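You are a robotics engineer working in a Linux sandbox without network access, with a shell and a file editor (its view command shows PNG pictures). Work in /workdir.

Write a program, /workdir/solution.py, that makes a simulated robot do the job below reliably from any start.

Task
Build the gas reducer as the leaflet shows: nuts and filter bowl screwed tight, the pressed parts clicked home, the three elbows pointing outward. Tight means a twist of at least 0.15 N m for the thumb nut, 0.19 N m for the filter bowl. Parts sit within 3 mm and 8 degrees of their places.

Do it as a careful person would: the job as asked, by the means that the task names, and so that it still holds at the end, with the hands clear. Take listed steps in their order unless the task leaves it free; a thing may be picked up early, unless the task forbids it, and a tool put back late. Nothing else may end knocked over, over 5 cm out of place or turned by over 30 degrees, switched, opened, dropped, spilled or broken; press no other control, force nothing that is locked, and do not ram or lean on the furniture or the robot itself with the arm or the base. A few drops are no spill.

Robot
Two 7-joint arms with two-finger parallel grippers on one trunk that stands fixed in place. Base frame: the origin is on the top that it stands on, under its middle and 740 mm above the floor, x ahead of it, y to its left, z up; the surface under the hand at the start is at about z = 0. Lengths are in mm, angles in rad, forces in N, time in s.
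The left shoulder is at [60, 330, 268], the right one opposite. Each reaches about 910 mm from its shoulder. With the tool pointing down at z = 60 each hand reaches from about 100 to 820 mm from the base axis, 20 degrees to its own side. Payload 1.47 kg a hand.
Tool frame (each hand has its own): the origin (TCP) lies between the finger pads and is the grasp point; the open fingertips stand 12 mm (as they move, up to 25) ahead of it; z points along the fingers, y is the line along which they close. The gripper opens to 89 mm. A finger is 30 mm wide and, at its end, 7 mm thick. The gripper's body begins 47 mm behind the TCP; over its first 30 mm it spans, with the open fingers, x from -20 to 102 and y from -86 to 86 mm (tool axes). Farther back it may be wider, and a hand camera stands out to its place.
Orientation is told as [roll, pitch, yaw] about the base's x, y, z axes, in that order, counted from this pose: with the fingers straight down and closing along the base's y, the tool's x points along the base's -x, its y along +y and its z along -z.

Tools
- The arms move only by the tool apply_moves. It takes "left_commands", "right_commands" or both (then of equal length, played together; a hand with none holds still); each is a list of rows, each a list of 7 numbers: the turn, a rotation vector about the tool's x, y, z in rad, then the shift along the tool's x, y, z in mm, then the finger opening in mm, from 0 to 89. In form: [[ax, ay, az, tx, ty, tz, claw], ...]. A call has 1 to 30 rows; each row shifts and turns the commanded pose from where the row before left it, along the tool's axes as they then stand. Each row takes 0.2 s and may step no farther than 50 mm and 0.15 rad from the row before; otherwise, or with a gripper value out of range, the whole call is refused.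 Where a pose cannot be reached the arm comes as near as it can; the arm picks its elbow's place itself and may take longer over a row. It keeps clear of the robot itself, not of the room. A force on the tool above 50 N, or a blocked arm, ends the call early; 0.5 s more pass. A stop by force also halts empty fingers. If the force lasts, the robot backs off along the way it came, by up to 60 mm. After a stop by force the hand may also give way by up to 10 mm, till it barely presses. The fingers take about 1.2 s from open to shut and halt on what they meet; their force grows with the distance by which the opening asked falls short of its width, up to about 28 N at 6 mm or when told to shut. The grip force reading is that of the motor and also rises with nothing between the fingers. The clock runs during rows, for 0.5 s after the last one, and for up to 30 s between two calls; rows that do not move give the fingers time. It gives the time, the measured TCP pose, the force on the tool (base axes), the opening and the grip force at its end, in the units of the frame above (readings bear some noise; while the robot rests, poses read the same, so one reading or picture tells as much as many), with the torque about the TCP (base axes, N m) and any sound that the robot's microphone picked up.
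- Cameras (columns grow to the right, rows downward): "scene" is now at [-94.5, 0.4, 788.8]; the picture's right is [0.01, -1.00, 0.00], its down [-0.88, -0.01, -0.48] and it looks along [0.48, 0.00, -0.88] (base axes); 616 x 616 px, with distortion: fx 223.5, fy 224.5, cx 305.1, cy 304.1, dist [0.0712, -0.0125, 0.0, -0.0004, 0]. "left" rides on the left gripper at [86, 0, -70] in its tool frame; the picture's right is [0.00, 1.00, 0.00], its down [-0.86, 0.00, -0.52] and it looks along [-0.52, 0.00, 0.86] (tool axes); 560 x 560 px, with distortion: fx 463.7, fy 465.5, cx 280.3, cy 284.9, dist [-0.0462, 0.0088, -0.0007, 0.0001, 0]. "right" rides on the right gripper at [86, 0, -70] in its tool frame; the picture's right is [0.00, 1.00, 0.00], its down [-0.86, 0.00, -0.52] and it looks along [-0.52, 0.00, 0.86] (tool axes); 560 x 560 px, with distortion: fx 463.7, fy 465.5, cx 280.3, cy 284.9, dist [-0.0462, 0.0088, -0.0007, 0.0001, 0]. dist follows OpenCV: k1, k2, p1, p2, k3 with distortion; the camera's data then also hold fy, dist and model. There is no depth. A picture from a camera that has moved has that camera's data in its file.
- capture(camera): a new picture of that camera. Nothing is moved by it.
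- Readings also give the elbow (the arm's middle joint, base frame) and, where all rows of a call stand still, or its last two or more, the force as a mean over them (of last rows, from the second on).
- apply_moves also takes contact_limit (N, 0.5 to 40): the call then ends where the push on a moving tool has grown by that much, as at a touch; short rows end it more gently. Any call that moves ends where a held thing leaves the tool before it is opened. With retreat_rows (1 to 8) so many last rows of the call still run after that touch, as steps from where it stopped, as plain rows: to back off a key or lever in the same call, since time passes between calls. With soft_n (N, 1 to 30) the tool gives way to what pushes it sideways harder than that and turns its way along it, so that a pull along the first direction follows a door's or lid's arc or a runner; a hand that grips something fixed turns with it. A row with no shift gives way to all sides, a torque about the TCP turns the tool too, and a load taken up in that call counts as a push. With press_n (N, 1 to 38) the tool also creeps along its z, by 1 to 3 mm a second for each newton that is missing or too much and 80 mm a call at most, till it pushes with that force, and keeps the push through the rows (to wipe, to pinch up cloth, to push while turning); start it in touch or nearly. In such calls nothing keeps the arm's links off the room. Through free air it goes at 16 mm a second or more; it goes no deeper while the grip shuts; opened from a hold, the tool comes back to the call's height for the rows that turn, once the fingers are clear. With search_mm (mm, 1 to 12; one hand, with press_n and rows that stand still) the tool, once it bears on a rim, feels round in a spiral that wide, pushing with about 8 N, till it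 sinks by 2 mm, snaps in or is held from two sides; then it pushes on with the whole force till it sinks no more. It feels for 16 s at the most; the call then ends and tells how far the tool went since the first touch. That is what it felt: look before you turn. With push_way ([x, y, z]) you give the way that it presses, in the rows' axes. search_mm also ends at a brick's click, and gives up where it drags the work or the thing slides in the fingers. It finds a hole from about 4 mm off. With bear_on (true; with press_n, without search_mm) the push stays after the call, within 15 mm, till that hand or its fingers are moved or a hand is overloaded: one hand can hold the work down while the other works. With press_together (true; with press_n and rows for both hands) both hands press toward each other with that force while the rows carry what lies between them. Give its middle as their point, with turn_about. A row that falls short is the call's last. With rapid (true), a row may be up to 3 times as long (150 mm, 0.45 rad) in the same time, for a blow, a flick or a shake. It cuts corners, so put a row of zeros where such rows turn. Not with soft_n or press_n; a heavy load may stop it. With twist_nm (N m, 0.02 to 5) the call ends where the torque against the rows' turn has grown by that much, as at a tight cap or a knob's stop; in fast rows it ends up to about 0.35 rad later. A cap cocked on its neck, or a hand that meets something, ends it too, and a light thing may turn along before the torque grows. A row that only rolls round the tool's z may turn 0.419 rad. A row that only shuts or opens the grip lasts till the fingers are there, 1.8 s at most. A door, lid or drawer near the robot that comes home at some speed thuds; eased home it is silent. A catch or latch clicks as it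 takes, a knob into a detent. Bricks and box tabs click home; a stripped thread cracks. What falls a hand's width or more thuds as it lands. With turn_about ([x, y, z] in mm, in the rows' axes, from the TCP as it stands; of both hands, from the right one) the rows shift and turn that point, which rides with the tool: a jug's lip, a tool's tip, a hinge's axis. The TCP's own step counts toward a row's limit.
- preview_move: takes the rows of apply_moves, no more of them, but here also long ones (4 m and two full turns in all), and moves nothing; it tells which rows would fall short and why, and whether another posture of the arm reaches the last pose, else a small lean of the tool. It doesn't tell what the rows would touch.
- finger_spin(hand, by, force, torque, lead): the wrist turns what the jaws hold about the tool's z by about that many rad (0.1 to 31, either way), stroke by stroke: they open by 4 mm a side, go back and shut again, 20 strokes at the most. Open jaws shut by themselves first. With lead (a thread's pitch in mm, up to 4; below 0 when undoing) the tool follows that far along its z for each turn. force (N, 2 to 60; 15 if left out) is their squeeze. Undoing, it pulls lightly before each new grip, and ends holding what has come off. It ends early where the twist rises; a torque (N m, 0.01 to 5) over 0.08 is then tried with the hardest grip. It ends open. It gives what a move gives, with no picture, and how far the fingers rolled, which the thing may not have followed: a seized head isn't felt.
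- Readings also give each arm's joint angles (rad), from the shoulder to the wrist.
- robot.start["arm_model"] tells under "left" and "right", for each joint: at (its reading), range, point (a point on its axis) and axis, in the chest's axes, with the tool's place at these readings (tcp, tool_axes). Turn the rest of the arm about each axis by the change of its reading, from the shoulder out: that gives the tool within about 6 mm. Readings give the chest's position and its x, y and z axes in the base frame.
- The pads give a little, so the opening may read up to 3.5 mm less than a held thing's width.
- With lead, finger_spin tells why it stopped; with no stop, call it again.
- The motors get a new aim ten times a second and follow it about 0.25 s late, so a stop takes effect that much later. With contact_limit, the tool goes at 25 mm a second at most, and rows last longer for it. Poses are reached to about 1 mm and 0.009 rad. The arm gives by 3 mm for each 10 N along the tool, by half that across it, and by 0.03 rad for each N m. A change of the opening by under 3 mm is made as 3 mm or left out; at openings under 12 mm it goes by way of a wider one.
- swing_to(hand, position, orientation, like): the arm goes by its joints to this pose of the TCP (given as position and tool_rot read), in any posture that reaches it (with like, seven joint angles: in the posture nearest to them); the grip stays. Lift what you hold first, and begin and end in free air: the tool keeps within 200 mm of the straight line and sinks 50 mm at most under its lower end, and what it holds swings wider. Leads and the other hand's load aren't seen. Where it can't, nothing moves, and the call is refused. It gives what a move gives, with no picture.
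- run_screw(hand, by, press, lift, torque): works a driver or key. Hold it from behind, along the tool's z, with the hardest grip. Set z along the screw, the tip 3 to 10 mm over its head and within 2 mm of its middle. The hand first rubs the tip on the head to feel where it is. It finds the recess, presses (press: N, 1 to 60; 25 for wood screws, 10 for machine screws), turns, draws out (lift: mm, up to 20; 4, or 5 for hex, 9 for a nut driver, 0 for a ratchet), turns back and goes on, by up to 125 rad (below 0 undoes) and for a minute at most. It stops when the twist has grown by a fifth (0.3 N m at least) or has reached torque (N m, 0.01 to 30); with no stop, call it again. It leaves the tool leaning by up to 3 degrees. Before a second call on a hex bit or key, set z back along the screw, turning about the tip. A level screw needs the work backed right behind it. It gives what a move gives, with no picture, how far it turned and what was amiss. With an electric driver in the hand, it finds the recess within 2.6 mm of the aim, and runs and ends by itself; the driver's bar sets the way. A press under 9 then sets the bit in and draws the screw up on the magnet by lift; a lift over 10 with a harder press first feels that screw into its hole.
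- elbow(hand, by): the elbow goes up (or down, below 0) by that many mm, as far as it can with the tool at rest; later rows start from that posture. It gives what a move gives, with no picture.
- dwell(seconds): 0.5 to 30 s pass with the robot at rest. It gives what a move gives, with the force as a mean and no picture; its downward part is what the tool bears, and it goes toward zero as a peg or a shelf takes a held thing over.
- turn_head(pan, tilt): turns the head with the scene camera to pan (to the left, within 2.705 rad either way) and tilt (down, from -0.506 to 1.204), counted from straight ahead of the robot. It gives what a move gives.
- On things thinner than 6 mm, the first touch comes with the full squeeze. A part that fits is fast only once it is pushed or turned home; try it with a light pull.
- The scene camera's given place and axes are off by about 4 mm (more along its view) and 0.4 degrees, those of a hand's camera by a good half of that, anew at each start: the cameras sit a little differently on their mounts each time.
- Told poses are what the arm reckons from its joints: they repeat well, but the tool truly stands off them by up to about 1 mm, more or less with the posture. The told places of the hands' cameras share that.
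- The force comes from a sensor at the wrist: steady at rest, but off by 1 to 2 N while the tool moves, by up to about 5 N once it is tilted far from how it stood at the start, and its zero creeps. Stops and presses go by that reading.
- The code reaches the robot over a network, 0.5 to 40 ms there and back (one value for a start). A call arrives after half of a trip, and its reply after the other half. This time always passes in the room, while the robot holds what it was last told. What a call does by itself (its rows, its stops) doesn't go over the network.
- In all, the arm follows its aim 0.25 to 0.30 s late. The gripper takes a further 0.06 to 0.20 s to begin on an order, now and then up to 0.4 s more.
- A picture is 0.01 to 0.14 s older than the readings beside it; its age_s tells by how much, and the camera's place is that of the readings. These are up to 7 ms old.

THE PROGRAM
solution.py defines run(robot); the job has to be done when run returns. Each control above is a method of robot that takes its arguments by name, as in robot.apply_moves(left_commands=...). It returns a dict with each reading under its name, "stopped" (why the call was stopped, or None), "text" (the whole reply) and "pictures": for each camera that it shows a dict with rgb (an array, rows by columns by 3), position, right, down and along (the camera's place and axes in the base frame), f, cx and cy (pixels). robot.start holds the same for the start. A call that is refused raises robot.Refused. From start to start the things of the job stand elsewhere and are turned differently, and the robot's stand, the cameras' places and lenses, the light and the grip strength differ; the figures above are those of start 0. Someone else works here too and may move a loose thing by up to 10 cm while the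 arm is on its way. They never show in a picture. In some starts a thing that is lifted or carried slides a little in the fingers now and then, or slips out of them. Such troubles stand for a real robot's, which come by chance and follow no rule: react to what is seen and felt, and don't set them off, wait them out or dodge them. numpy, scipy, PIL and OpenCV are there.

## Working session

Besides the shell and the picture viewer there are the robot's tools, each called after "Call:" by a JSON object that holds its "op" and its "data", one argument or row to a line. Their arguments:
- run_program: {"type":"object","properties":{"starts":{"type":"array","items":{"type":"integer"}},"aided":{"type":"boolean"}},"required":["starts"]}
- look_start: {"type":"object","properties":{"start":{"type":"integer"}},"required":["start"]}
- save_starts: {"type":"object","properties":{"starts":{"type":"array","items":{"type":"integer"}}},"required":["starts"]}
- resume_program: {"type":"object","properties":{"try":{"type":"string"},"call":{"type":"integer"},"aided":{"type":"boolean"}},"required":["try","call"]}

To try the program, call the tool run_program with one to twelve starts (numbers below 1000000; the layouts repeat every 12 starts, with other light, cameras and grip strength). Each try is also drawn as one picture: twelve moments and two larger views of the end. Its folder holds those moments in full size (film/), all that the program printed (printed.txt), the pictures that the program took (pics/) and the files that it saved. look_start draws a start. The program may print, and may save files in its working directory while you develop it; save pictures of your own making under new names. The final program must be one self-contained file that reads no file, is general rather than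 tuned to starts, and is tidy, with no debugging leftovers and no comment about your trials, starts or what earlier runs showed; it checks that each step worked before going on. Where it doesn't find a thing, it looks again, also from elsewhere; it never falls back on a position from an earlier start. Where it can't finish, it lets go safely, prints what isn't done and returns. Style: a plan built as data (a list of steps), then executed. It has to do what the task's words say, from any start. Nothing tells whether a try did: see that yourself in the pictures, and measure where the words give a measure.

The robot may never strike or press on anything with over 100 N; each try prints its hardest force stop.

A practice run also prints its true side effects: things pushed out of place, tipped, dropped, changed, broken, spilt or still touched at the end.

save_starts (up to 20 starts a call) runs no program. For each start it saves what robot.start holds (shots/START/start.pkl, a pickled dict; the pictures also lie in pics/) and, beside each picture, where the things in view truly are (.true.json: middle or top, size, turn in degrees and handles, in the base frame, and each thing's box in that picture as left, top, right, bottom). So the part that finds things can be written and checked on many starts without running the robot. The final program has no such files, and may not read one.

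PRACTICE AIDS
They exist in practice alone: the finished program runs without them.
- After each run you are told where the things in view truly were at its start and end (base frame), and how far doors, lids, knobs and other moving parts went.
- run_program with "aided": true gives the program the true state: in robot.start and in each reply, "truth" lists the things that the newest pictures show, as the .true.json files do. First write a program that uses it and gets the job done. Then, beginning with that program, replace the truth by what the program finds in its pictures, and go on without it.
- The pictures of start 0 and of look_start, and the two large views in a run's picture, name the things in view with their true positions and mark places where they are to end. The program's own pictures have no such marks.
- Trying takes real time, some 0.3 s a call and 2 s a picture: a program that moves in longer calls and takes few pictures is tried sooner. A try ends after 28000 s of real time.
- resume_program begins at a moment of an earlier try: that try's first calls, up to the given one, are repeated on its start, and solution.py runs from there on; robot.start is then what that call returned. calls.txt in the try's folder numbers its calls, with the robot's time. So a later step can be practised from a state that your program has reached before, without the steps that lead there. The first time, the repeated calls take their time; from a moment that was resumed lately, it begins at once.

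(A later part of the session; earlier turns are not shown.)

Call:
{"op": "run_program", "data": {
  "starts": [120,121,122,123,124,125,126,127,128,129,130,131]
}}

```text
start 120: the program ran to its end; ended at 2174 s after 833 calls; force stops 0; side effects: none; picture: runs/048_start120/film.png
truly, at the start (base frame, mm): valve pin middle [209.0, 298.0, 7.0], turned 27.0 degrees; valve lever middle [279.0, 156.0, 4.0], turned 0.0 degrees; diaphragm middle [293.0, 343.0, 11.0], turned -23.0 degrees; main spring middle [122.0, 28.0, 15.0], turned 141.0 degrees; spring seat middle [405.0, 202.0, 7.0], turned 21.0 degrees; reducer cover middle [482.0, 302.0, 27.0], turned 124.0 degrees; filter element middle [466.0, -62.0, 13.0], turned -42.0 degrees; ring magnet middle [277.0, 230.0, 5.0], turned -80.0 degrees; thumb nut middle [482.0, -165.0, 7.0], turned -111.0 degrees; thumb nut middle [194.0, -399.0, 7.0], turned 75.0 degrees; thumb nut middle [147.0, -79.0, 7.0], turned -150.0 degrees; thumb nut middle [363.0, -329.0, 7.0], turned 129.0 degrees; adjuster cap middle [427.0, -161.0, 7.0], turned -120.0 degrees; filter bowl middle [202.0, 18.0, 19.0], turned 166.0 degrees; water elbow middle [475.0, -340.0, 9.0], turned 113.0 degrees; water elbow middle [378.0, -392.0, 9.0], turned 137.0 degrees
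truly, at the end (base frame, mm): reducer cover middle [345.0, 0.0, 86.0], turned 90.0 degrees; thumb nut middle [384.0, 39.0, 73.0], turned -117.0 degrees; thumb nut middle [384.0, -39.0, 73.0], turned 50.0 degrees; thumb nut middle [306.0, -39.0, 73.0], turned -162.0 degrees; thumb nut middle [306.0, 39.0, 73.0], turned 112.0 degrees; adjuster cap middle [345.0, 0.0, 111.0], turned -117.0 degrees; filter bowl middle [345.0, 88.0, 57.0], turned 92.0 degrees; water elbow middle [367.0, -90.0, 49.0], turned -91.0 degrees; water elbow middle [323.0, -90.0, 49.0], turned -88.0 degrees; gas elbow middle [263.0, 0.0, 49.0], turned -88.0 degrees; temperature sensor middle [417.0, -17.0, 50.0], turned -125.0 degrees; inlet bung middle [417.0, 19.0, 44.0], turned -73.0 degrees
The gas reducer is built.

start 121: the program ran to its end; ended at 2631 s after 999 calls; force stops 0; side effects: none; picture: runs/048_start121/film.png
truly, at the start (base frame, mm): valve pin middle [366.0, 371.0, 7.0], turned -64.0 degrees; valve lever middle [242.0, 648.0, 4.0], turned 41.0 degrees; diaphragm middle [392.0, 482.0, 11.0], turned 158.0 degrees; main spring middle [348.0, 571.0, 15.0], turned 10.0 degrees; spring seat middle [472.0, 268.0, 7.0], turned -164.0 degrees; reducer cover middle [257.0, 421.0, 27.0], turned -173.0 degrees; filter element middle [467.0, 200.0, 13.0], turned -158.0 degrees; ring magnet middle [469.0, 312.0, 5.0], turned -173.0 degrees; thumb nut middle [462.0, 43.0, 7.0], turned -22.0 degrees; thumb nut middle [478.0, -144.0, 7.0], turned -14.0 degrees; thumb nut middle [368.0, -21.0, 7.0], turned -154.0 degrees; adjuster cap middle [347.0, -214.0, 7.0], turned -1.0 degrees; filter bowl middle [445.0, 382.0, 19.0], turned 83.0 degrees; water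 elbow middle [153.0, 38.0, 9.0], turned 75.0 degrees; water elbow middle [359.0, -173.0, 9.0], turned -71.0 degrees; gas elbow middle [174.0, -197.0, 8.0], turned -6.0 degrees
truly, at the end (base frame, mm): reducer cover middle [345.0, 200.0, 86.0], turned 180.0 degrees; thumb nut middle [306.0, 239.0, 73.0], turned 42.0 degrees; thumb nut middle [384.0, 239.0, 73.0], turned -31.0 degrees; thumb nut middle [384.0, 161.0, 73.0], turned -19.0 degrees; thumb nut middle [306.0, 161.0, 73.0], turned 168.0 degrees; adjuster cap middle [345.0, 200.0, 111.0], turned 59.0 degrees; filter bowl middle [345.0, 288.0, 57.0], turned 25.0 degrees; water elbow middle [367.0, 110.0, 49.0], turned -89.0 degrees; water elbow middle [323.0, 110.0, 49.0], turned -90.0 degrees; gas elbow middle [263.0, 200.0, 49.0], turned -90.0 degrees; temperature sensor middle [417.0, 183.0, 50.0], turned -137.0 degrees; inlet bung middle [417.0, 219.0, 44.0], turned -73.0 degrees
thumb nut: the thumb nut slipped out of the fingers
thumb nut: the thumb nut slipped out of the fingers
The gas reducer is built.

start 122: the program ran to its end; ended at 1991 s after 733 calls; force stops 0; side effects: none; picture: runs/048_start122/film.png
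truly, at the start (base frame, mm): valve pin middle [371.0, 149.0, 7.0], turned -117.0 degrees; valve lever middle [233.0, 196.0, 4.0], turned 89.0 degrees; diaphragm middle [113.0, 215.0, 11.0], turned 148.0 degrees; main spring middle [262.0, 451.0, 15.0], turned -22.0 degrees; spring seat middle [402.0, 219.0, 7.0], turned 108.0 degrees; reducer cover middle [286.0, 334.0, 27.0], turned -92.0 degrees; filter element middle [210.0, 132.0, 13.0], turned -57.0 degrees; ring magnet middle [197.0, 32.0, 5.0], turned 129.0 degrees; thumb nut middle [127.0, 45.0, 7.0], turned 8.0 degrees; thumb nut middle [188.0, -105.0, 7.0], turned -28.0 degrees; thumb nut middle [469.0, -87.0, 7.0], turned 152.0 degrees; thumb nut middle [106.0, -61.0, 7.0], turned 163.0 degrees; adjuster cap middle [460.0, 181.0, 7.0], turned 158.0 degrees; filter bowl middle [520.0, 277.0, 19.0], turned 161.0 degrees; water elbow middle [486.0, -331.0, 9.0], turned -69.0 degrees; water elbow middle [437.0, -148.0, 9.0], turned -151.0 degrees
truly, at the end (base frame, mm): reducer cover middle [345.0, 1.0, 86.0], turned -90.0 degrees; thumb nut middle [306.0, 39.0, 73.0], turned -10.0 degrees; thumb nut middle [306.0, -39.0, 73.0], turned -41.0 degrees; thumb nut middle [384.0, 39.0, 73.0], turned 114.0 degrees; thumb nut middle [384.0, -39.0, 73.0], turned 143.0 degrees; adjuster cap middle [345.0, 1.0, 111.0], turned 83.0 degrees; filter bowl middle [345.0, 88.0, 57.0], turned 9.0 degrees; water elbow middle [323.0, -90.0, 49.0], turned -88.0 degrees; water elbow middle [367.0, -90.0, 49.0], turned -90.0 degrees; gas elbow middle [263.0, 0.0, 49.0], turned -90.0 degrees; temperature sensor middle [417.0, -17.0, 50.0], turned -142.0 degrees; inlet bung middle [417.0, 18.0, 45.0], turned -73.0 degrees
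The gas reducer is built.

start 123: the program ran to its end; ended at 17 s after 12 calls; force stops 0; side effects: none; picture: runs/048_start123/film.png
truly, at the start (base frame, mm): valve pin middle [387.0, 286.0, 7.0], turned -27.0 degrees; valve lever middle [175.0, 300.0, 4.0], turned 175.0 degrees; main spring middle [466.0, 154.0, 15.0], turned 151.0 degrees; spring seat middle [337.0, 313.0, 7.0], turned -76.0 degrees; reducer cover middle [358.0, 522.0, 27.0], turned -62.0 degrees; filter element middle [368.0, 387.0, 13.0], turned 39.0 degrees; ring magnet middle [435.0, 313.0, 5.0], turned -144.0 degrees; thumb nut middle [363.0, -229.0, 7.0], turned -166.0 degrees; thumb nut middle [368.0, -79.0, 7.0], turned 166.0 degrees; thumb nut middle [347.0, -312.0, 7.0], turned 166.0 degrees; thumb nut middle [372.0, -130.0, 7.0], turned -100.0 degrees; adjuster cap middle [477.0, 51.0, 7.0], turned 84.0 degrees; filter bowl middle [472.0, 421.0, 19.0], turned 179.0 degrees; water elbow middle [147.0, -139.0, 9.0], turned -121.0 degrees; water elbow middle [439.0, -77.0, 9.0], turned -119.0 degrees; gas elbow middle [160.0, 91.0, 8.0], turned 50.0 degrees
truly, at the end (base frame, mm): valve pin middle [387.0, 286.0, 7.0], turned -27.0 degrees; valve lever middle [175.0, 300.0, 4.0], turned 175.0 degrees; main spring middle [466.0, 154.0, 15.0], turned 151.0 degrees; spring seat middle [337.0, 313.0, 7.0], turned -76.0 degrees; reducer cover middle [358.0, 522.0, 27.0], turned -62.0 degrees; filter element middle [368.0, 387.0, 13.0], turned 39.0 degrees; ring magnet middle [435.0, 313.0, 5.0], turned -144.0 degrees; thumb nut middle [363.0, -229.0, 7.0], turned -166.0 degrees; thumb nut middle [368.0, -79.0, 7.0], turned 166.0 degrees; thumb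 nut middle [347.0, -312.0, 7.0], turned 166.0 degrees; thumb nut middle [372.0, -130.0, 7.0], turned -100.0 degrees; adjuster cap middle [477.0, 51.0, 7.0], turned 84.0 degrees; filter bowl middle [472.0, 421.0, 19.0], turned 179.0 degrees; water elbow middle [147.0, -139.0, 9.0], turned -121.0 degrees; water elbow middle [439.0, -77.0, 9.0], turned -119.0 degrees; gas elbow middle [160.0, 91.0, 8.0], turned 50.0 degrees
the reducer's body and its leaflet are not both in sight
Not done: inlet bung, temperature sensor, valve pin, valve lever, diaphragm, main spring, spring seat, cover, thumb nut, thumb nut, thumb nut, thumb nut, adjuster cap, filter element, ring magnet, filter bowl, gas elbow, water elbow, water elbow

start 124: the program ran to its end; ended at 2386 s after 904 calls; force stops 0; side effects: none; picture: runs/048_start124/film.png
truly, at the start (base frame, mm): valve pin middle [431.0, 526.0, 7.0], turned 172.0 degrees; valve lever middle [262.0, 381.0, 4.0], turned 83.0 degrees; diaphragm middle [254.0, 494.0, 11.0], turned 110.0 degrees; main spring middle [195.0, 83.0, 15.0], turned 133.0 degrees; reducer cover middle [341.0, 652.0, 27.0], turned 143.0 degrees; ring magnet middle [437.0, 438.0, 5.0], turned -14.0 degrees; thumb nut middle [373.0, -151.0, 7.0], turned 161.0 degrees; thumb nut middle [191.0, -210.0, 7.0], turned 102.0 degrees; thumb nut middle [370.0, 32.0, 7.0], turned -48.0 degrees; thumb nut middle [457.0, 120.0, 7.0], turned 31.0 degrees; adjuster cap middle [442.0, -44.0, 7.0], turned -32.0 degrees; filter bowl middle [370.0, 413.0, 19.0], turned -35.0 degrees; water elbow middle [180.0, -27.0, 9.0], turned 83.0 degrees; water elbow middle [229.0, 168.0, 9.0], turned -84.0 degrees; gas elbow middle [165.0, 216.0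, 8.0], turned 9.0 degrees; temperature sensor middle [530.0, -134.0, 8.0], turned -130.0 degrees
truly, at the end (base frame, mm): reducer cover middle [346.0, 200.0, 86.0], turned 180.0 degrees; thumb nut middle [306.0, 239.0, 73.0], turned 148.0 degrees; thumb nut middle [384.0, 161.0, 73.0], turned 97.0 degrees; thumb nut middle [306.0, 161.0, 73.0], turned -59.0 degrees; thumb nut middle [384.0, 239.0, 73.0], turned 80.0 degrees; adjuster cap middle [346.0, 200.0, 111.0], turned -17.0 degrees; filter bowl middle [345.0, 288.0, 57.0], turned -1.0 degrees; water elbow middle [323.0, 110.0, 49.0], turned -88.0 degrees; water elbow middle [367.0, 110.0, 49.0], turned -89.0 degrees; gas elbow middle [263.0, 200.0, 49.0], turned -90.0 degrees; temperature sensor middle [417.0, 183.0, 50.0], turned -150.0 degrees; inlet bung middle [417.0, 219.0, 44.0], turned 68.0 degrees
inlet bung: the part could not be brought to its place
main spring: the main spring is no longer where it was
gas elbow: the gas elbow sits askew in the fingers
The gas reducer is built.

start 125: the program ran to its end; ended at 2185 s after 794 calls; force stops 0; side effects: none; picture: runs/048_start125/film.png
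truly, at the start (base frame, mm): valve lever middle [145.0, 152.0, 4.0], turned 97.0 degrees; diaphragm middle [225.0, 335.0, 11.0], turned -92.0 degrees; main spring middle [227.0, 487.0, 15.0], turned -41.0 degrees; reducer cover middle [356.0, 420.0, 27.0], turned 167.0 degrees; filter element middle [413.0, 290.0, 13.0], turned -147.0 degrees; ring magnet middle [294.0, 280.0, 5.0], turned -150.0 degrees; thumb nut middle [513.0, -201.0, 7.0], turned 16.0 degrees; thumb nut middle [185.0, 72.0, 7.0], turned -101.0 degrees; thumb nut middle [435.0, -71.0, 7.0], turned -61.0 degrees; thumb nut middle [357.0, -295.0, 7.0], turned 59.0 degrees; adjuster cap middle [145.0, -164.0, 7.0], turned -155.0 degrees; filter bowl middle [475.0, 425.0, 19.0], turned -13.0 degrees; water elbow middle [136.0, -42.0, 9.0], turned -56.0 degrees; water elbow middle [439.0, -185.0, 9.0], turned 108.0 degrees; gas elbow middle [367.0, -199.0, 8.0], turned 159.0 degrees; temperature sensor middle [130.0, -92.0, 8.0], turned -129.0 degrees
truly, at the end (base frame, mm): reducer cover middle [345.0, 100.0, 86.0], turned -180.0 degrees; thumb nut middle [306.0, 139.0, 73.0], turned 0.0 degrees; thumb nut middle [384.0, 139.0, 73.0], turned -111.0 degrees; thumb nut middle [306.0, 61.0, 73.0], turned -139.0 degrees; thumb nut middle [384.0, 61.0, 73.0], turned 43.0 degrees; adjuster cap middle [345.0, 100.0, 111.0], turned -140.0 degrees; filter bowl middle [345.0, 188.0, 57.0], turned -13.0 degrees; water elbow middle [323.0, 10.0, 49.0], turned -88.0 degrees; water elbow middle [367.0, 10.0, 49.0], turned -88.0 degrees; gas elbow middle [263.0, 100.0, 49.0], turned -91.0 degrees; temperature sensor middle [417.0, 83.0, 50.0], turned -164.0 degrees; inlet bung middle [417.0, 119.0,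 44.0], turned -65.0 degrees
The gas reducer is built.

start 126: the program ran to its end; ended at 2093 s after 790 calls; force stops 0; side effects: none; picture: runs/048_start126/film.png
truly, at the start (base frame, mm): valve lever middle [97.0, 220.0, 4.0], turned -69.0 degrees; diaphragm middle [142.0, 127.0, 11.0], turned 129.0 degrees; main spring middle [386.0, -187.0, 15.0], turned 12.0 degrees; spring seat middle [33.0, 189.0, 7.0], turned -140.0 degrees; reducer cover middle [328.0, 413.0, 27.0], turned -25.0 degrees; filter element middle [357.0, 218.0, 13.0], turned 23.0 degrees; ring magnet middle [522.0, 264.0, 5.0], turned -71.0 degrees; thumb nut middle [428.0, -229.0, 7.0], turned -84.0 degrees; thumb nut middle [521.0, -306.0, 7.0], turned 123.0 degrees; thumb nut middle [418.0, -286.0, 7.0], turned -175.0 degrees; thumb nut middle [134.0, -1.0, 7.0], turned -20.0 degrees; adjuster cap middle [519.0, -362.0, 7.0], turned -65.0 degrees; filter bowl middle [475.0, 117.0, 19.0], turned 113.0 degrees; water elbow middle [385.0, -364.0, 9.0], turned 23.0 degrees; water elbow middle [351.0, -292.0, 9.0], turned -139.0 degrees; gas elbow middle [189.0, -399.0, 8.0], turned 4.0 degrees
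truly, at the end (base frame, mm): reducer cover middle [345.0, -1.0, 86.0], turned -90.0 degrees; thumb nut middle [306.0, -39.0, 73.0], turned -88.0 degrees; thumb nut middle [384.0, -39.0, 73.0], turned 110.0 degrees; thumb nut middle [306.0, 39.0, 73.0], turned 171.0 degrees; thumb nut middle [384.0, 39.0, 73.0], turned -28.0 degrees; adjuster cap middle [345.0, -1.0, 111.0], turned -51.0 degrees; filter bowl middle [345.0, 88.0, 57.0], turned 125.0 degrees; water elbow middle [324.0, -90.0, 49.0], turned -87.0 degrees; water elbow middle [367.0, -90.0, 49.0], turned -89.0 degrees; gas elbow middle [263.0, 0.0, 49.0], turned -88.0 degrees; temperature sensor middle [417.0, -17.0, 50.0], turned -162.0 degrees; inlet bung middle [417.0, 19.0, 44.0], turned -44.0 degrees
The gas reducer is built.

start 127: the program ran to its end; ended at 3036 s after 1244 calls; force stops 0; side effects: none; picture: runs/048_start127/film.png
truly, at the start (base frame, mm): valve pin middle [376.0, 339.0, 7.0], turned 37.0 degrees; valve lever middle [355.0, 282.0, 4.0], turned 11.0 degrees; diaphragm middle [293.0, 415.0, 11.0], turned 30.0 degrees; main spring middle [424.0, 549.0, 15.0], turned 50.0 degrees; spring seat middle [427.0, 310.0, 7.0], turned 3.0 degrees; reducer cover middle [545.0, 423.0, 27.0], turned -178.0 degrees; filter element middle [200.0, 89.0, 13.0], turned 81.0 degrees; ring magnet middle [152.0, 301.0, 5.0], turned -90.0 degrees; thumb nut middle [401.0, -268.0, 7.0], turned -23.0 degrees; thumb nut middle [481.0, 32.0, 7.0], turned 161.0 degrees; thumb nut middle [387.0, -109.0, 7.0], turned -127.0 degrees; thumb nut middle [372.0, -372.0, 7.0], turned -156.0 degrees; adjuster cap middle [260.0, -280.0, 7.0], turned -161.0 degrees; filter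 bowl middle [218.0, 234.0, 19.0], turned 52.0 degrees; water elbow middle [426.0, -165.0, 9.0], turned 50.0 degrees; water elbow middle [521.0, -208.0, 9.0], turned 51.0 degrees
truly, at the end (base frame, mm): reducer cover middle [345.0, 101.0, 86.0], turned 90.0 degrees; thumb nut middle [306.0, 139.0, 73.0], turned 50.0 degrees; thumb nut middle [384.0, 139.0, 73.0], turned 169.0 degrees; thumb nut middle [306.0, 61.0, 73.0], turned -139.0 degrees; thumb nut middle [384.0, 61.0, 73.0], turned 114.0 degrees; adjuster cap middle [345.0, 101.0, 111.0], turned 76.0 degrees; filter bowl middle [345.0, 188.0, 57.0], turned 94.0 degrees; water elbow middle [367.0, 10.0, 49.0], turned -89.0 degrees; water elbow middle [323.0, 10.0, 49.0], turned -88.0 degrees; gas elbow middle [263.0, 100.0, 49.0], turned -89.0 degrees; temperature sensor middle [417.0, 83.0, 50.0], turned -144.0 degrees; inlet bung middle [417.0, 119.0, 44.0], turned 57.0 degrees
cover: the cover slipped out of the fingers
thumb nut: the thumb nut slipped out of the fingers
thumb nut: the thumb nut is no longer where it was
thumb nut: the thumb nut slipped out of the fingers
adjuster cap: the adjuster cap slipped out of the fingers
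The gas reducer is built.

start 128: the program ran to its end; ended at 2110 s after 766 calls; force stops 0; side effects: none; picture: runs/048_start128/film.png
truly, at the start (base frame, mm): valve pin middle [480.0, 212.0, 7.0], turned 0.0 degrees; valve lever middle [177.0, 362.0, 4.0], turned -131.0 degrees; diaphragm middle [217.0, 479.0, 11.0], turned -118.0 degrees; main spring middle [217.0, 628.0, 15.0], turned -164.0 degrees; spring seat middle [358.0, 420.0, 7.0], turned 88.0 degrees; reducer cover middle [418.0, 520.0, 27.0], turned -80.0 degrees; filter element middle [463.0, 291.0, 13.0], turned -76.0 degrees; ring magnet middle [399.0, 367.0, 5.0], turned -12.0 degrees; thumb nut middle [63.0, 164.0, 7.0], turned -51.0 degrees; thumb nut middle [361.0, -123.0, 7.0], turned -69.0 degrees; thumb nut middle [375.0, -78.0, 7.0], turned -91.0 degrees; thumb nut middle [360.0, 11.0, 7.0], turned 91.0 degrees; adjuster cap middle [408.0, -155.0, 7.0], turned 20.0 degrees; filter bowl middle [556.0, 485.0, 19.0], turned -88.0 degrees; water elbow middle [141.0, -77.0, 9.0], turned 87.0 degrees; water elbow middle [182.0, 198.0, 9.0], turned 174.0 degrees
truly, at the end (base frame, mm): reducer cover middle [345.0, 200.0, 86.0], turned -90.0 degrees; thumb nut middle [306.0, 161.0, 73.0], turned -35.0 degrees; thumb nut middle [384.0, 161.0, 73.0], turned -110.0 degrees; thumb nut middle [306.0, 239.0, 73.0], turned -109.0 degrees; thumb nut middle [384.0, 239.0, 73.0], turned 74.0 degrees; adjuster cap middle [345.0, 200.0, 111.0], turned 19.0 degrees; filter bowl middle [345.0, 288.0, 57.0], turned -13.0 degrees; water elbow middle [323.0, 110.0, 49.0], turned -88.0 degrees; water elbow middle [367.0, 110.0, 49.0], turned -87.0 degrees; gas elbow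 middle [263.0, 200.0, 49.0], turned -90.0 degrees; temperature sensor middle [417.0, 183.0, 50.0], turned -156.0 degrees; inlet bung middle [417.0, 219.0, 44.0], turned -75.0 degrees
The gas reducer is built.

start 129: the program ran to its end; ended at 2457 s after 980 calls; force stops 0; side effects: none; picture: runs/048_start129/film.png
truly, at the start (base frame, mm): valve pin middle [344.0, 345.0, 7.0], turned 179.0 degrees; valve lever middle [387.0, 261.0, 4.0], turned -89.0 degrees; main spring middle [147.0, 108.0, 15.0], turned 16.0 degrees; spring seat middle [191.0, 257.0, 7.0], turned 176.0 degrees; reducer cover middle [450.0, 483.0, 27.0], turned 87.0 degrees; filter element middle [269.0, 301.0, 13.0], turned -74.0 degrees; ring magnet middle [211.0, 157.0, 5.0], turned 125.0 degrees; thumb nut middle [475.0, 98.0, 7.0], turned 177.0 degrees; thumb nut middle [511.0, -314.0, 7.0], turned -95.0 degrees; thumb nut middle [360.0, -109.0, 7.0], turned -96.0 degrees; thumb nut middle [28.0, -134.0, 7.0], turned 58.0 degrees; adjuster cap middle [149.0, 6.0, 7.0], turned 122.0 degrees; filter bowl middle [471.0, -2.0, 19.0], turned 146.0 degrees; water elbow middle [453.0, -87.0, 9.0], turned 10.0 degrees; water elbow middle [327.0, -24.0, 12.0], turned 80.0 degrees; gas elbow middle [193.0, -317.0, 8.0], turned 25.0 degrees
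truly, at the end (base frame, mm): reducer cover middle [345.0, 101.0, 86.0], turned 90.0 degrees; thumb nut middle [384.0, 139.0, 73.0], turned 171.0 degrees; thumb nut middle [384.0, 61.0, 73.0], turned -112.0 degrees; thumb nut middle [306.0, 61.0, 73.0], turned -106.0 degrees; thumb nut middle [306.0, 139.0, 73.0], turned 52.0 degrees; adjuster cap middle [345.0, 101.0, 111.0], turned 122.0 degrees; filter bowl middle [345.0, 188.0, 57.0], turned -7.0 degrees; water elbow middle [323.0, 10.0, 49.0], turned -89.0 degrees; water elbow middle [367.0, 10.0, 49.0], turned -89.0 degrees; gas elbow middle [263.0, 100.0, 49.0], turned -89.0 degrees; temperature sensor middle [417.0, 83.0, 50.0], turned -157.0 degrees; inlet bung middle [417.0, 119.0, 44.0], turned -142.0 degrees
thumb nut: the thumb nut slipped out of the fingers
The gas reducer is built.

start 130: the program ran to its end; ended at 2511 s after 985 calls; force stops 0; side effects: none; picture: runs/048_start130/film.png
truly, at the start (base frame, mm): valve pin middle [294.0, 261.0, 7.0], turned -162.0 degrees; valve lever middle [236.0, 369.0, 4.0], turned -12.0 degrees; diaphragm middle [137.0, -4.0, 11.0], turned 91.0 degrees; main spring middle [467.0, -47.0, 15.0], turned 76.0 degrees; spring seat middle [397.0, 267.0, 7.0], turned 27.0 degrees; reducer cover middle [149.0, 137.0, 27.0], turned -139.0 degrees; filter element middle [369.0, 130.0, 13.0], turned 31.0 degrees; ring magnet middle [349.0, 244.0, 5.0], turned -78.0 degrees; thumb nut middle [197.0, -120.0, 7.0], turned 34.0 degrees; thumb nut middle [442.0, -248.0, 7.0], turned 167.0 degrees; thumb nut middle [420.0, -313.0, 7.0], turned -122.0 degrees; thumb nut middle [146.0, -194.0, 7.0], turned -107.0 degrees; adjuster cap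 middle [234.0, -465.0, 7.0], turned 46.0 degrees; filter bowl middle [533.0, 179.0, 19.0], turned 126.0 degrees; water elbow middle [206.0, -400.0, 9.0], turned -173.0 degrees; water elbow middle [356.0, -537.0, 9.0], turned -90.0 degrees
truly, at the end (base frame, mm): reducer cover middle [345.0, -50.0, 86.0], turned -90.0 degrees; thumb nut middle [384.0, -11.0, 73.0], turned 16.0 degrees; thumb nut middle [306.0, -11.0, 73.0], turned 158.0 degrees; thumb nut middle [384.0, -89.0, 73.0], turned -136.0 degrees; thumb nut middle [306.0, -89.0, 73.0], turned -117.0 degrees; adjuster cap middle [345.0, -50.0, 111.0], turned 77.0 degrees; filter bowl middle [345.0, 38.0, 57.0], turned 13.0 degrees; water elbow middle [367.0, -140.0, 49.0], turned -90.0 degrees; water elbow middle [323.0, -140.0, 49.0], turned -88.0 degrees; gas elbow middle [263.0, -50.0, 49.0], turned -91.0 degrees; temperature sensor middle [417.0, -67.0, 50.0], turned -74.0 degrees; inlet bung middle [417.0, -31.0, 45.0], turned 69.0 degrees
gas elbow: the gas elbow slipped out of the fingers
water elbow: the water elbow slipped out of the fingers
The gas reducer is built.

start 131: the program ran to its end; ended at 2721 s after 1076 calls; force stops 0; side effects: none; picture: runs/048_start131/film.png
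truly, at the start (base frame, mm): valve pin middle [499.0, 345.0, 7.0], turned 5.0 degrees; valve lever middle [263.0, 364.0, 4.0], turned -142.0 degrees; diaphragm middle [133.0, 195.0, 11.0], turned -33.0 degrees; main spring middle [395.0, 504.0, 15.0], turned -141.0 degrees; spring seat middle [489.0, 172.0, 7.0], turned -6.0 degrees; reducer cover middle [374.0, 364.0, 27.0], turned -93.0 degrees; filter element middle [239.0, 25.0, 13.0], turned 7.0 degrees; thumb nut middle [417.0, -344.0, 7.0], turned 42.0 degrees; thumb nut middle [453.0, 117.0, 7.0], turned 104.0 degrees; thumb nut middle [106.0, -123.0, 7.0], turned 74.0 degrees; thumb nut middle [169.0, -84.0, 7.0], turned -8.0 degrees; adjuster cap middle [155.0, 55.0, 7.0], turned -20.0 degrees; filter bowl middle [333.0, 271.0, 19.0], turned 14.0 degrees; water elbow middle [200.0, -364.0, 9.0], turned -130.0 degrees; water elbow middle [401.0, -154.0, 9.0], turned 120.0 degrees; gas elbow middle [81.0, -53.0, 8.0], turned 64.0 degrees
truly, at the end (base frame, mm): reducer cover middle [345.0, 100.0, 86.0], turned -90.0 degrees; thumb nut middle [384.0, 61.0, 73.0], turned -21.0 degrees; thumb nut middle [384.0, 139.0, 73.0], turned 103.0 degrees; thumb nut middle [306.0, 139.0, 73.0], turned 50.0 degrees; thumb nut middle [306.0, 61.0, 73.0], turned 117.0 degrees; adjuster cap middle [345.0, 100.0, 111.0], turned -19.0 degrees; filter bowl middle [345.0, 188.0, 57.0], turned -20.0 degrees; water elbow middle [323.0, 10.0, 49.0], turned -90.0 degrees; water elbow middle [367.0, 10.0, 49.0], turned -89.0 degrees; gas elbow middle [263.0, 100.0, 49.0], turned -90.0 degrees; temperature sensor middle [417.0, 83.0, 50.0], turned -159.0 degrees; inlet bung middle [417.0, 119.0, 44.0], turned -105.0 degrees
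inlet bung: the inlet bung is no longer where it was
inlet bung: the inlet bung slipped out of the fingers
thumb nut: the thumb nut slipped out of the fingers over its place
thumb nut: the thumb nut does not show in its place
thumb nut: the thumb nut slipped out of the fingers over its place
thumb nut: the thumb nut does not show in its place
The gas reducer is built.
```

```bash
cd /workdir && cp -r dev/src dev/src_run48 && cp solution.py dev/solution_run48.py && ls runs/048_start123 runs/048_start123/pics && cat runs/048_start123/calls.txt | cut -c1-200; cat dev/bare.py
```

```text
runs/048_start123:
calls.txt
film
film.png
pics
printed.txt
solution.py

runs/048_start123/pics:
000_left.json
000_left.png
000_right.json
000_right.png
000_scene.json
000_scene.png
007_scene.json
007_scene.png
009_scene.json
009_scene.png
011_scene.json
011_scene.png
013_scene.json
013_scene.png
1 0.1 s preview_move
2 4.7 s apply_moves
3 4.7 s preview_move
4 11.3 s apply_moves
5 12.2 s apply_moves
6 12.2 s capture
7 13.6 s turn_head
8 13.6 s capture
9 15.0 s turn_head
10 15.0 s capture
11 16.8 s turn_head
12 16.8 s capture
exec(open('/workdir/dev/tools.py').read()); exec(open('/workdir/dev/measures.py').read())
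def dbg(*a): pass
def share(view, colour, shape, pose, others):
    points, normals, colours, areas = shape.patches
    areas = areas * (unit(pose.inv(view.pose.p) - points) * normals).sum(1)
    shown = areas > 0
    shown[shown] = view.sees(pose(points[shown]), [(shape, pose), *others])
    return float(view.sample(view.likeness(colour), view.project(pose(points[shown]))) @ areas[shown]) / max(1,areas[shown].sum())
st=PLAN[2]; j=Job.__new__(Job); j.built={d:d.at(d.seat) for d in PLAN[:2]}; j.upset=set()
others=[(BODY,Pose())]+[(d.kind.shape,p) for d,p in j.built.items()]
def rep(tag,vs):
    f=j.measure(st,vs,0); print(tag, round(f.score,2), round(f.shown), st.admits(f.pose), [round(share(v,'grey',PIN.shape,f.pose,others),2) for v in vs], f.pose.p-st.at(st.seat).p)
CAMT=Pose(LENS_PLACE,np.c_[EY,np.cross(LENS_WAY,EY),LENS_WAY])
def rawview(f,mount,opening=89):
    d=json.load(open(f[:-3]+'json'));d['rgb']=cv2.imread(f)[...,::-1]
    return View(d,mount,campose(d)@CAMT.inv,opening)
def rawrun(n,s):
    D=rundir(n,s); F=sorted((f for f in glob.glob(D+'/pics/*.png') if not os.path.basename(f).startswith('000_')),key=lambda f:int(os.path.basename(f).split('_')[0]))
    d=json.load(open(F[0][:-3]+'json'));d['rgb']=cv2.imread(F[0])[...,::-1]; v=View(d,Mount()); o=table_outline(v)
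    body=Scan(v,o,[(HEAD_POLE,Pose())]).locate(BODY,[vec(x,y,BODY.half[2]) for x in (220,420) for y in range(-500,501,200)]).pose
    mounts={}
    for h in('left','right'):
        mounts[h]=Mount(); vs=sorted([rawview(f,mounts[h]) for f in F[1:7] if h in f],key=lambda v:v.pose.p[2])
        turns = [turn(EZ * yaw) @ body.R for yaw in np.linspace(-0.1, 0.1, 9)]
        pose = max(Scan(vs[-1],o,[]).placings(BODY, turns, body(BODY.middle), 40), key=first)[1]
        pose = fit(BODY, pose, vs[-1:], (10, 10, 0, 0, 0, 0.05), (10, 6, 3)).pose
        f=fit(BODY,pose,vs,(5,5,.4,0,0,.03),(12,8,5,3,2,2),mount=mounts[h]); body=f.pose
    return F,mounts,body
def bodyview(f,mounts,body,opening):
    v=rawview(f,mounts['left' if 'left' in f else 'right'],opening)
    b=fit(BODY,body,[v],(2,2,.7,0,0,.01),(8,5,3,2)); return v.within(b.pose)
if __name__=='__main__':
    prev=None
    for m in measures(37,range(84,96)):
        if m['k']==2 and m['after']=='set':
            r=Run(37,m['start'])
            rep(f"{m['start']} there",[r.view(m['shot']).within(m['body'])])
            rep(f"{m['start']}    absent",[r.view(prev['shot']).within(prev['body'])])
            rep(f"{m['start']}    absent cal",[r.view(i).within(m['body']) for i in (4,6)])
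            rep(f"{m['start']}    absent cal",[r.view(i).within(m['body']) for i in (1,)])
        prev=m
    F,mounts,body=rawrun(42,106)
    vs=[bodyview(F[i],mounts,body,o) for i,o in ((42,40),(43,89),(44,89))]; print(F[40:46])
    for k in (1,2,3): rep('106',vs[:k])
    mont([overlay(v,[],4,st.at(38).p,50,raw=True) for v in vs],3)
```

```bash
cd /workdir && cat dev/src/35_scan*
```

```text
# ---------------------------------------------------------------- finding things in a picture

@dataclass(eq=False)
class Part:
    kind: Kind
    pose: Pose
    odds: dict = field(default_factory=dict)  # how well each kind matches what was seen, 1 for the best
    whole: bool = True
    view: View = None

    @property
    def thing(self):
        return self.kind.shape, self.pose

    @property
    def middle(self):
        return self.pose(self.kind.shape.middle)

    def overlaps(self, other):
        return norm((self.middle - other.middle)[:2]) < 0.6 * (self.kind.shape.radius + other.kind.shape.radius)


def pieces_of(things):
    return [(piece, pose) for shape, pose in things for piece in shape.pieces]


def table_outline(view):
    """The corners of the wooden top."""
    grid = np.stack(np.meshgrid(np.arange(-300, 1100, 5), np.arange(-1200, 1200, 5), 0.0), -1)[:, :, 0]
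    wood = ndimage.binary_opening(view.sample(view.likeness("wood"), view.project(grid)) > 0.6, iterations=3)
    labels, count = ndimage.label(wood)
    if not count:
        return None
    largest = labels == np.bincount(labels[wood]).argmax()
    return cv2.boxPoints(cv2.minAreaRect(grid[largest][:, :2].astype(np.float32)))


def floor_under(point, fixtures):
    """The height of what a loose part at this point lies on."""
    for shape, pose in fixtures:
        ground = shape.pieces[0].corners.reshape(-1, 3)
        x, y, _ = pose.inv(point)
        if shape in (BODY, BLOCK) and (ground.min(0)[:2] < (x, y)).all() and ((x, y) < ground.max(0)[:2]).all():
            return float(ground[:, 2].max())
    return 0.0


def refit(kind, pose, views, reaches, others=(), rocking=0.0):
    """Fits a part that rests on something; with rocking it may also stand higher, lower or aslant."""
    spins = kind.folds or abs(pose.axis[2]) < 0.98
    freedom = (5, 5, rocking * 20, rocking, rocking, 0.2 if spins else 0)
    return fit(kind.shape, pose, views, freedom, reaches, others)


def other_way_up(kind, pose, views, freedom, others):
    """The part's pose turned over, provided that the pictures clearly favour it."""
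    fits = []
    for _ in range(4):
        fits.append(fit(kind.shape, pose, views, freedom, (8, 5, 3, 2), others))
        pose = kind.turned_over(fits[-1].pose)
    same, over = best_fit(fits[::2]), best_fit(fits[1::2])
    dbg('flip', round(same.score, 2), round(over.score, 2))
    return over.pose if over.score > max(same.score + 0.03, 0.45) else None


def shows_hollow(view, pose):
    """Whether what is taken for the bowl's closed end is so much darker than its wall that it must be the open one."""
    points, normals, _, _ = BOWL.shape.patches
    facing = (unit(pose.inv(view.pose.p) - points) * normals).sum(1) > 0.3
    radii, reds = np.linalg.norm(points[:, :2], axis=1), view.sample(view.soft, view.project(pose(points)))[:, 0]
    end, wall = reds[facing & (radii < 13) & (normals[:, 2] > 0.9)], reds[facing & (radii > 18)]
    return len(end) > 0 and len(wall) > 0 and np.percentile(end, 25) < 0.31 * np.median(wall)


class Scan:
    """A picture set against what is known to be in it; screens hide the table, fixtures may have parts on them."""

    def __init__(self, view, outline, screens, fixtures=()):
        self.view, self.fixtures = view, list(fixtures)
        self.open = self.on_table(outline) & ~view.covered(pieces_of([*screens, *view.fingers]), 6 if view.tool else 2)
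        self.open[[0, -1]] = self.open[:, [0, -1]] = False
        self.backdrop = view.likeness("wood")
        pieces = pieces_of(fixtures)
        for colour in {piece.colour for piece, _ in pieces}:
            there = view.covered([(piece, pose) for piece, pose in pieces if piece.colour == colour], 3)
            alike = ("grey", "black", "white", colour)
            self.backdrop = np.maximum(self.backdrop, there * np.minimum(sum(map(view.likeness, alike)), 1))
        self.gains, self.marked = {}, {}  # by colour

    def on_table(self, outline):
        columns, rows = (np.arange(1.5, size, 4) for size in self.view.size)
        points = self.view.on_level(np.stack(np.meshgrid(columns, rows), -1))[:, :2] - outline.mean(0)
        sides = np.diff(outline[:3], axis=0)
        inside = (np.abs(points @ unit(sides).T) < np.linalg.norm(sides, axis=1) / 2 - 12).all(1)
        return np.kron(inside.reshape(len(rows), -1), np.ones((4, 4), bool))

    def shows(self, points, margin=4):
        """Which points are in plain sight, with so many pixels to spare."""
        room = cv2.distanceTransform(self.open.astype(np.uint8), cv2.DIST_L2, 3)
        return (self.view.sample(room, self.view.project(points)) > margin) & self.view.sees(points, self.fixtures)

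    def gain(self, colour):
        """How much better this colour accounts for each pixel than what is known."""
        if colour not in self.gains:
            self.gains[colour] = (0.8 * self.view.likeness(colour) + 0.2 - self.backdrop) * self.open
        return self.gains[colour]

    def marks(self, colour):
        """Like gain, but also for the fixtures' colours: grey over blue, blue if rippled, black if it stands out."""
        if colour in self.marked:
            return self.marked[colour]
        view = self.view
        lightness, scale = TINT_LEAST[0] + view.tints[0] * TINT_SPREAD[0] / 3, view.focal[0] / view.pose.p[2]

        def off(*colours):
            return ~view.covered([entry for entry in pieces_of(self.fixtures) if entry[0].colour in colours], 3)

        if colour == "grey":
            strange = off("grey", "slate")
        elif colour == "blue":
            pitch = int(6 * scale)
            strange = (ndimage.grey_closing(lightness, pitch) - ndimage.grey_opening(lightness, pitch)) / 0.25 - 0.5
        elif colour == "black":
            around = np.minimum(ndimage.grey_closing(lightness, int(30 * scale)), -0.3)
            strange = off("black") * (around - lightness) / 0.45
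        else:
            return self.gain(colour)
        strange = 1.8 * view.likeness(colour) * np.clip(strange, 0, 1) - 0.8 - view.likeness("wood")
        self.marked[colour] = np.float32(np.maximum(self.gain(colour), strange * self.open))
        return self.marked[colour]

    def placings(self, shape, turns, near, reach, floor=0.0):
        """For each turn of the shape: the area that it accounts for at best within reach, and its pose there."""
        view = self.view
        points, normals, colours, _ = shape.patches
        centre, eye = view.project(near[None])[0], view.pose.p
        cell = shape.spacing * 1.3
        step = cell * view.focal[0] / view.pose.inv(vec(*near[:2], shape.half[2]))[2]
        half, slide = int(shape.radius * 1.5 / cell) + 1, int(reach / cell) + 1
        offsets = np.arange(-half - slide, half + slide + 1) * step
        grid = np.stack(np.meshgrid(offsets, offsets), -1) + centre
        gains = [sum(view.sample(self.gain(colour), grid + np.multiply(shift, step)) / 4
                     for shift in itertools.product((-0.25, 0.25), repeat=2)) for colour in shape.palette]
        for R in turns:
            height = shape.resting(R, near, floor)(shape.middle)[2]
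            pose = shape.resting(R, eye + (near - eye) * (height - eye[2]) / (near[2] - eye[2]), floor)
            facing = ((pose.inv(eye) - points) * normals).sum(1) > 0
            local = (view.pose.inv @ pose)(points[facing])
            order = np.argsort(-local[:, 2])
            i, j = np.clip(((view.pixels(local[order]) - centre) / step).round().astype(int) + half, 0, 2 * half).T
            stamp = np.full((2 * half + 1,) * 2, -1)
            stamp[j, i] = colours[facing][order]
            areas = sum(cv2.matchTemplate(gain, np.float32(stamp == k), cv2.TM_CCORR) for k, gain in enumerate(gains))
            _, area, _, place = cv2.minMaxLoc(areas)
            middle = view.on_level(centre + np.subtract(place, slide) * step, height)[0]
            yield area * cell ** 2, shape.resting(R, middle, floor)

    def worth(self, shape, pose, gain=None):
        """The area that the shape accounts for in this pose, and the area that it shows."""
        gain = gain or self.gain
        pixels, colours, areas = self.view.patches(shape, pose, self.fixtures)
        gains = sum(self.view.sample(gain(name), pixels) * (colours == k) for k, name in enumerate(shape.palette))
        return float(gains @ areas), float(areas.sum())

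    def locate(self, shape, places):
        """The fit of a large thing that stands roughly square to the robot and near one of the places."""
        turns = [turn(EZ * yaw) for yaw in np.linspace(-0.6, 0.6, 13)]
        hits = [max(self.placings(shape, turns[::3], place, 110), key=first) for place in places]
        fits = []
        for _, pose in sorted(hits, key=first)[-6:]:
            area, pose = max(self.placings(shape, turns, pose(shape.middle), 40), key=first)
            found = fit(shape, pose, [self.view], (15, 15, 0, 0, 0, 0.1), (5, 3, 2))
            fits.append((area * found.score ** 2, found))
        return max(fits, key=first)[1]

    def identify(self, blob, kinds):
        """The part that best accounts for a patch of pixels, if any does."""
        view = self.view
        pixels = np.argwhere(blob)[:, ::-1]
        near = view.on_level(pixels.mean(0), 10)[0]
        floor = floor_under(near, self.fixtures)
        scale = view.focal[0] / view.pose.inv(near)[2]
        area, reach = len(pixels) / scale ** 2, np.ptp(pixels, axis=0).max() / scale / 2 + 6
        hits = []
        for kind in kinds:
            alike = np.max([self.gain(colour)[blob] for colour in kind.shape.palette], 0).mean()
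            if alike < 0.33 or kind.shape.radius ** 2 > 6 * area:
                continue
            for rest in kind.rests:
                headings = yaws(24)
                if abs(rest[2, 2]) > 0.99:
                    headings = headings / kind.folds if kind.folds else [0]
                turns = [turn(EZ * yaw) @ rest for yaw in headings]
                chance = 1 if kind.usual(rest) else 0.88
                found = sorted(self.placings(kind.shape, turns, near, reach, floor), key=first, reverse=True)
                other_way = [hit for hit in found if norm(rotvec(hit[1].R.T @ found[0][1].R)) > 2.5]
                hits += [(worth * chance, kind, pose, chance) for worth, pose in found[:1] + other_way[:1]]
        hits.sort(key=first, reverse=True)
        fits = []
        for rough, kind, pose, chance in hits[:8]:
            if rough > max(0.72 * hits[0][0], 25):
                found = refit(kind, pose, [view], (2 + 2 * scale, 2 + scale, 2), self.fixtures)
                worth, shown = self.worth(kind.shape, found.pose)
                if worth > 0.3 * shown and found.score > 0.25:
                    fits.append((worth * (0.3 + found.score) * chance, kind, found.pose))
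        if not fits:
            return None
        best, kind, pose = max(fits, key=first)
        if kind is BOWL and shows_hollow(view, pose):
            pose = refit(kind, kind.turned_over(pose), [view], (2 + scale, 2), self.fixtures).pose
        odds = {other: worth / best for worth, other, _ in sorted(fits, key=first)}
        return Part(kind, pose, odds, bool(self.open[ndimage.binary_dilation(blob, iterations=4)].all()))

    def parts(self, kinds):
        colours = {colour for kind in kinds for colour in kind.shape.palette}
        strange = cv2.GaussianBlur(np.max([self.gain(colour) for colour in colours], 0), (0, 0), 1.2)
        left, found = strange > 0.3, []
        least = 25 * (self.view.focal[0] / self.view.pose.p[2]) ** 2
        for _ in range(30):
            labels, _ = ndimage.label(left)
            sizes = np.bincount(labels[left], minlength=1)
            if sizes.max() < least:
                break
            blob = labels == sizes.argmax()
            part = self.identify(blob, kinds)
            taken = self.view.covered(pieces_of([part.thing]), 3) if part else blob
            if part and (taken & blob).any():
                found.append(part)
                for colour in colours:
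                    self.gain(colour)[taken] = 0
            left &= ~(taken if (taken & blob).any() else blob)
        return found


def any_turns(kind):
    """Turns, evenly spread, that cover every way in which the part can lean."""
    tilts = [turn(EZ * yaw) @ turn(EY * lean) for lean in np.linspace(0, np.pi, 9)
             for yaw in yaws(max(1, round(16 * np.sin(lean))))]
    spins = yaws(16)[:16 // kind.folds if kind.folds else 1]
    return [R @ turn(EZ * spin) for R in tilts for spin in spins if R[2, 2] > -0.1 or not kind.reversible]


def weighed(shape, found, others):
    """The fit, marked down if it has the shape floating, or sunk into the table or one of the other things."""
    points = found.pose(shape.balls[:, :3])
    gaps = np.min([points[:, 2] + 1.5] + [other.gaps(pose.inv(points)) for other, pose in others], 0)
    doubt = (gaps < 0).mean() + 0.03 * max(0.0, gaps.min() - 2.5)
    return Fit(found.pose, found.score - doubt, found.shown)


def fit_any_way(kind, centre, views, marks, others):
    """The fit of a part that lies near the centre; marks holds each view's map for each of the part's colours."""
    shape = kind.shape
    stride = len(shape.patches[0]) // 900 + 1
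    points, normals, colours, _ = (array[::stride] for array in shape.patches)
    places = centre + np.array(list(itertools.product(np.linspace(-0.35, 0.35, 5), repeat=3))) * shape.radius
    turns = any_turns(kind)
    worth = np.zeros((len(turns), len(places)))
    for view, maps in zip(views, marks):
        sight, there, middle = view.pose.p - centre, view.project(places), view.project(centre)
        cell = shape.radius / 7 * view.focal[0] / norm(sight)
        for row, R in zip(worth, turns):
            front = np.flatnonzero(normals @ (sight @ R) > 0)
            front = front[np.argsort(-points[front] @ (sight @ R))]
            stamp = ((view.project(centre + (points[front] - shape.weight_centre) @ R.T) - middle) / cell).round()
            once = np.unique(stamp @ (1, 1000), return_index=True)[1]
            pixels = np.clip((there[:, None] + stamp[once] * cell).round(), 0, view.size - 1).astype(int)
            row += maps[colours[front[once]], pixels[..., 1], pixels[..., 0]].sum(1)
    hits = [(row.max(), Pose(places[row.argmax()] - R @ shape.weight_centre, R)) for row, R in zip(worth, turns)]
    freedom = np.repeat((shape.radius / 5, 0.2), 3)
    reaches = [reach for reach in (20, 11, 6, 3, 2) if reach < max(7, 0.4 * shape.radius)]
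    guesses = [pose for _, pose in sorted(hits, key=first)[-20:]]
    if not kind.folds:
        guesses += [pose.shifted(toward(way) * 0.25 * shape.radius) for _, pose in hits if abs(pose.axis[2]) > 0.99
                    for way in yaws(5)]
    fits = []
    for _ in range(3):
        fits += [weighed(shape, fit(shape, pose, views, freedom, reaches, others), others) for pose in guesses]
        guesses = [found.pose for found in sorted(fits, key=lambda found: found.score)[-3:]]
        guesses += [kind.turned_over(pose) for pose in guesses if not kind.reversible]
        guesses += [pose.shifted(pose.R @ way * 0.2 * shape.radius) for pose in guesses[2::3]
                    for way in (EX, EY, EZ, -EX, -EY, -EZ) if best_fit(fits).score < 0.68]
    return best_fit(fits)


def settled(kind, found, views, others):
    """The fitted pose, or the one near it with the part at rest on a level surface if that matches about as well."""
    shape, R, middle = kind.shape, found.pose.R, found.pose(kind.shape.middle)
    R = swing(R @ kind.rest_like(R)[2], EZ) @ R
    pose = shape.resting(R, middle, floor_under(middle, others))
    rise = (middle - pose(shape.middle))[2]
    level = weighed(shape, refit(kind, pose.raised(rise * (abs(rise) > 4)), views, (5, 3, 2), others), others)
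    dbg('settled', round(found.score, 2), round(level.score, 2))
    return level.pose if level.score > found.score - 0.06 else found.pose


def perches(shape, fixtures, centre, reach):
    """Where within reach of the centre the shape's middle may be when it lies on the table or on a fixture."""
    steps = np.arange(-reach, reach, 4)
    tops = [np.array(list(itertools.product(steps + centre[0], steps + centre[1], [0])))]
    tops = np.vstack(tops + [pose(stand.patches[0][stand.patches[1][:, 2] > 0.5]) for stand, pose in fixtures])
    tops = tops[np.linalg.norm((tops - centre)[:, :2], axis=1) < reach]
    cells = np.vstack([tops + EZ * height for height in (shape.half.min(), shape.half.max())])
    return np.unique((cells / 4).round(), axis=0) * 4


def find_fallen(kind, scans, cells):
    """The best fit, in pictures from several sides, of a part that lies in any way at one of the cells."""
    shape, fixtures, views = kind.shape, scans[0].fixtures, [scan.view for scan in scans]
    marks = [np.array([scan.marks(colour) for colour in shape.palette]) for scan in scans]
    votes, voters = np.zeros((2, len(cells)))
    for view, maps in zip(views, marks):
        blurred = cv2.GaussianBlur(maps.max(0), (0, 0), 0.2 * shape.radius * view.focal[0] / view.pose.p[2])
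        seen = view.sees(cells, fixtures)
        votes, voters = votes + seen * view.sample(blurred, view.project(cells)), voters + seen
    votes, fits = votes / (voters + 1), [Fit(Pose(), 0.0, 0.0)]
    while len(fits) < 7 and votes.max(initial=0) > 0.2 and fits[-1].score < 0.68:
        centre = cells[votes.argmax()]
        votes[np.linalg.norm(cells - centre, axis=1) < min(shape.radius, 25)] = 0
        found = fit_any_way(kind, centre, views, marks, fixtures)
        if found.score > 0.6:
            votes[np.linalg.norm(cells - centre, axis=1) < shape.radius] = 0
        worth, shown = np.mean([scan.worth(shape, found.pose, scan.marks) for scan in scans], 0)
        fits.append(found if shown > 0.05 * shape.patches[3].sum() and worth > 0.15 * shown else fits[0])
        dbg('fallen', centre, found.pose(shape.middle), found.pose.R[2], round(found.score, 2), round(shown / shape.patches[3].sum(), 3), round(worth / max(shown, 1), 2))
    return best_fit(fits)
```

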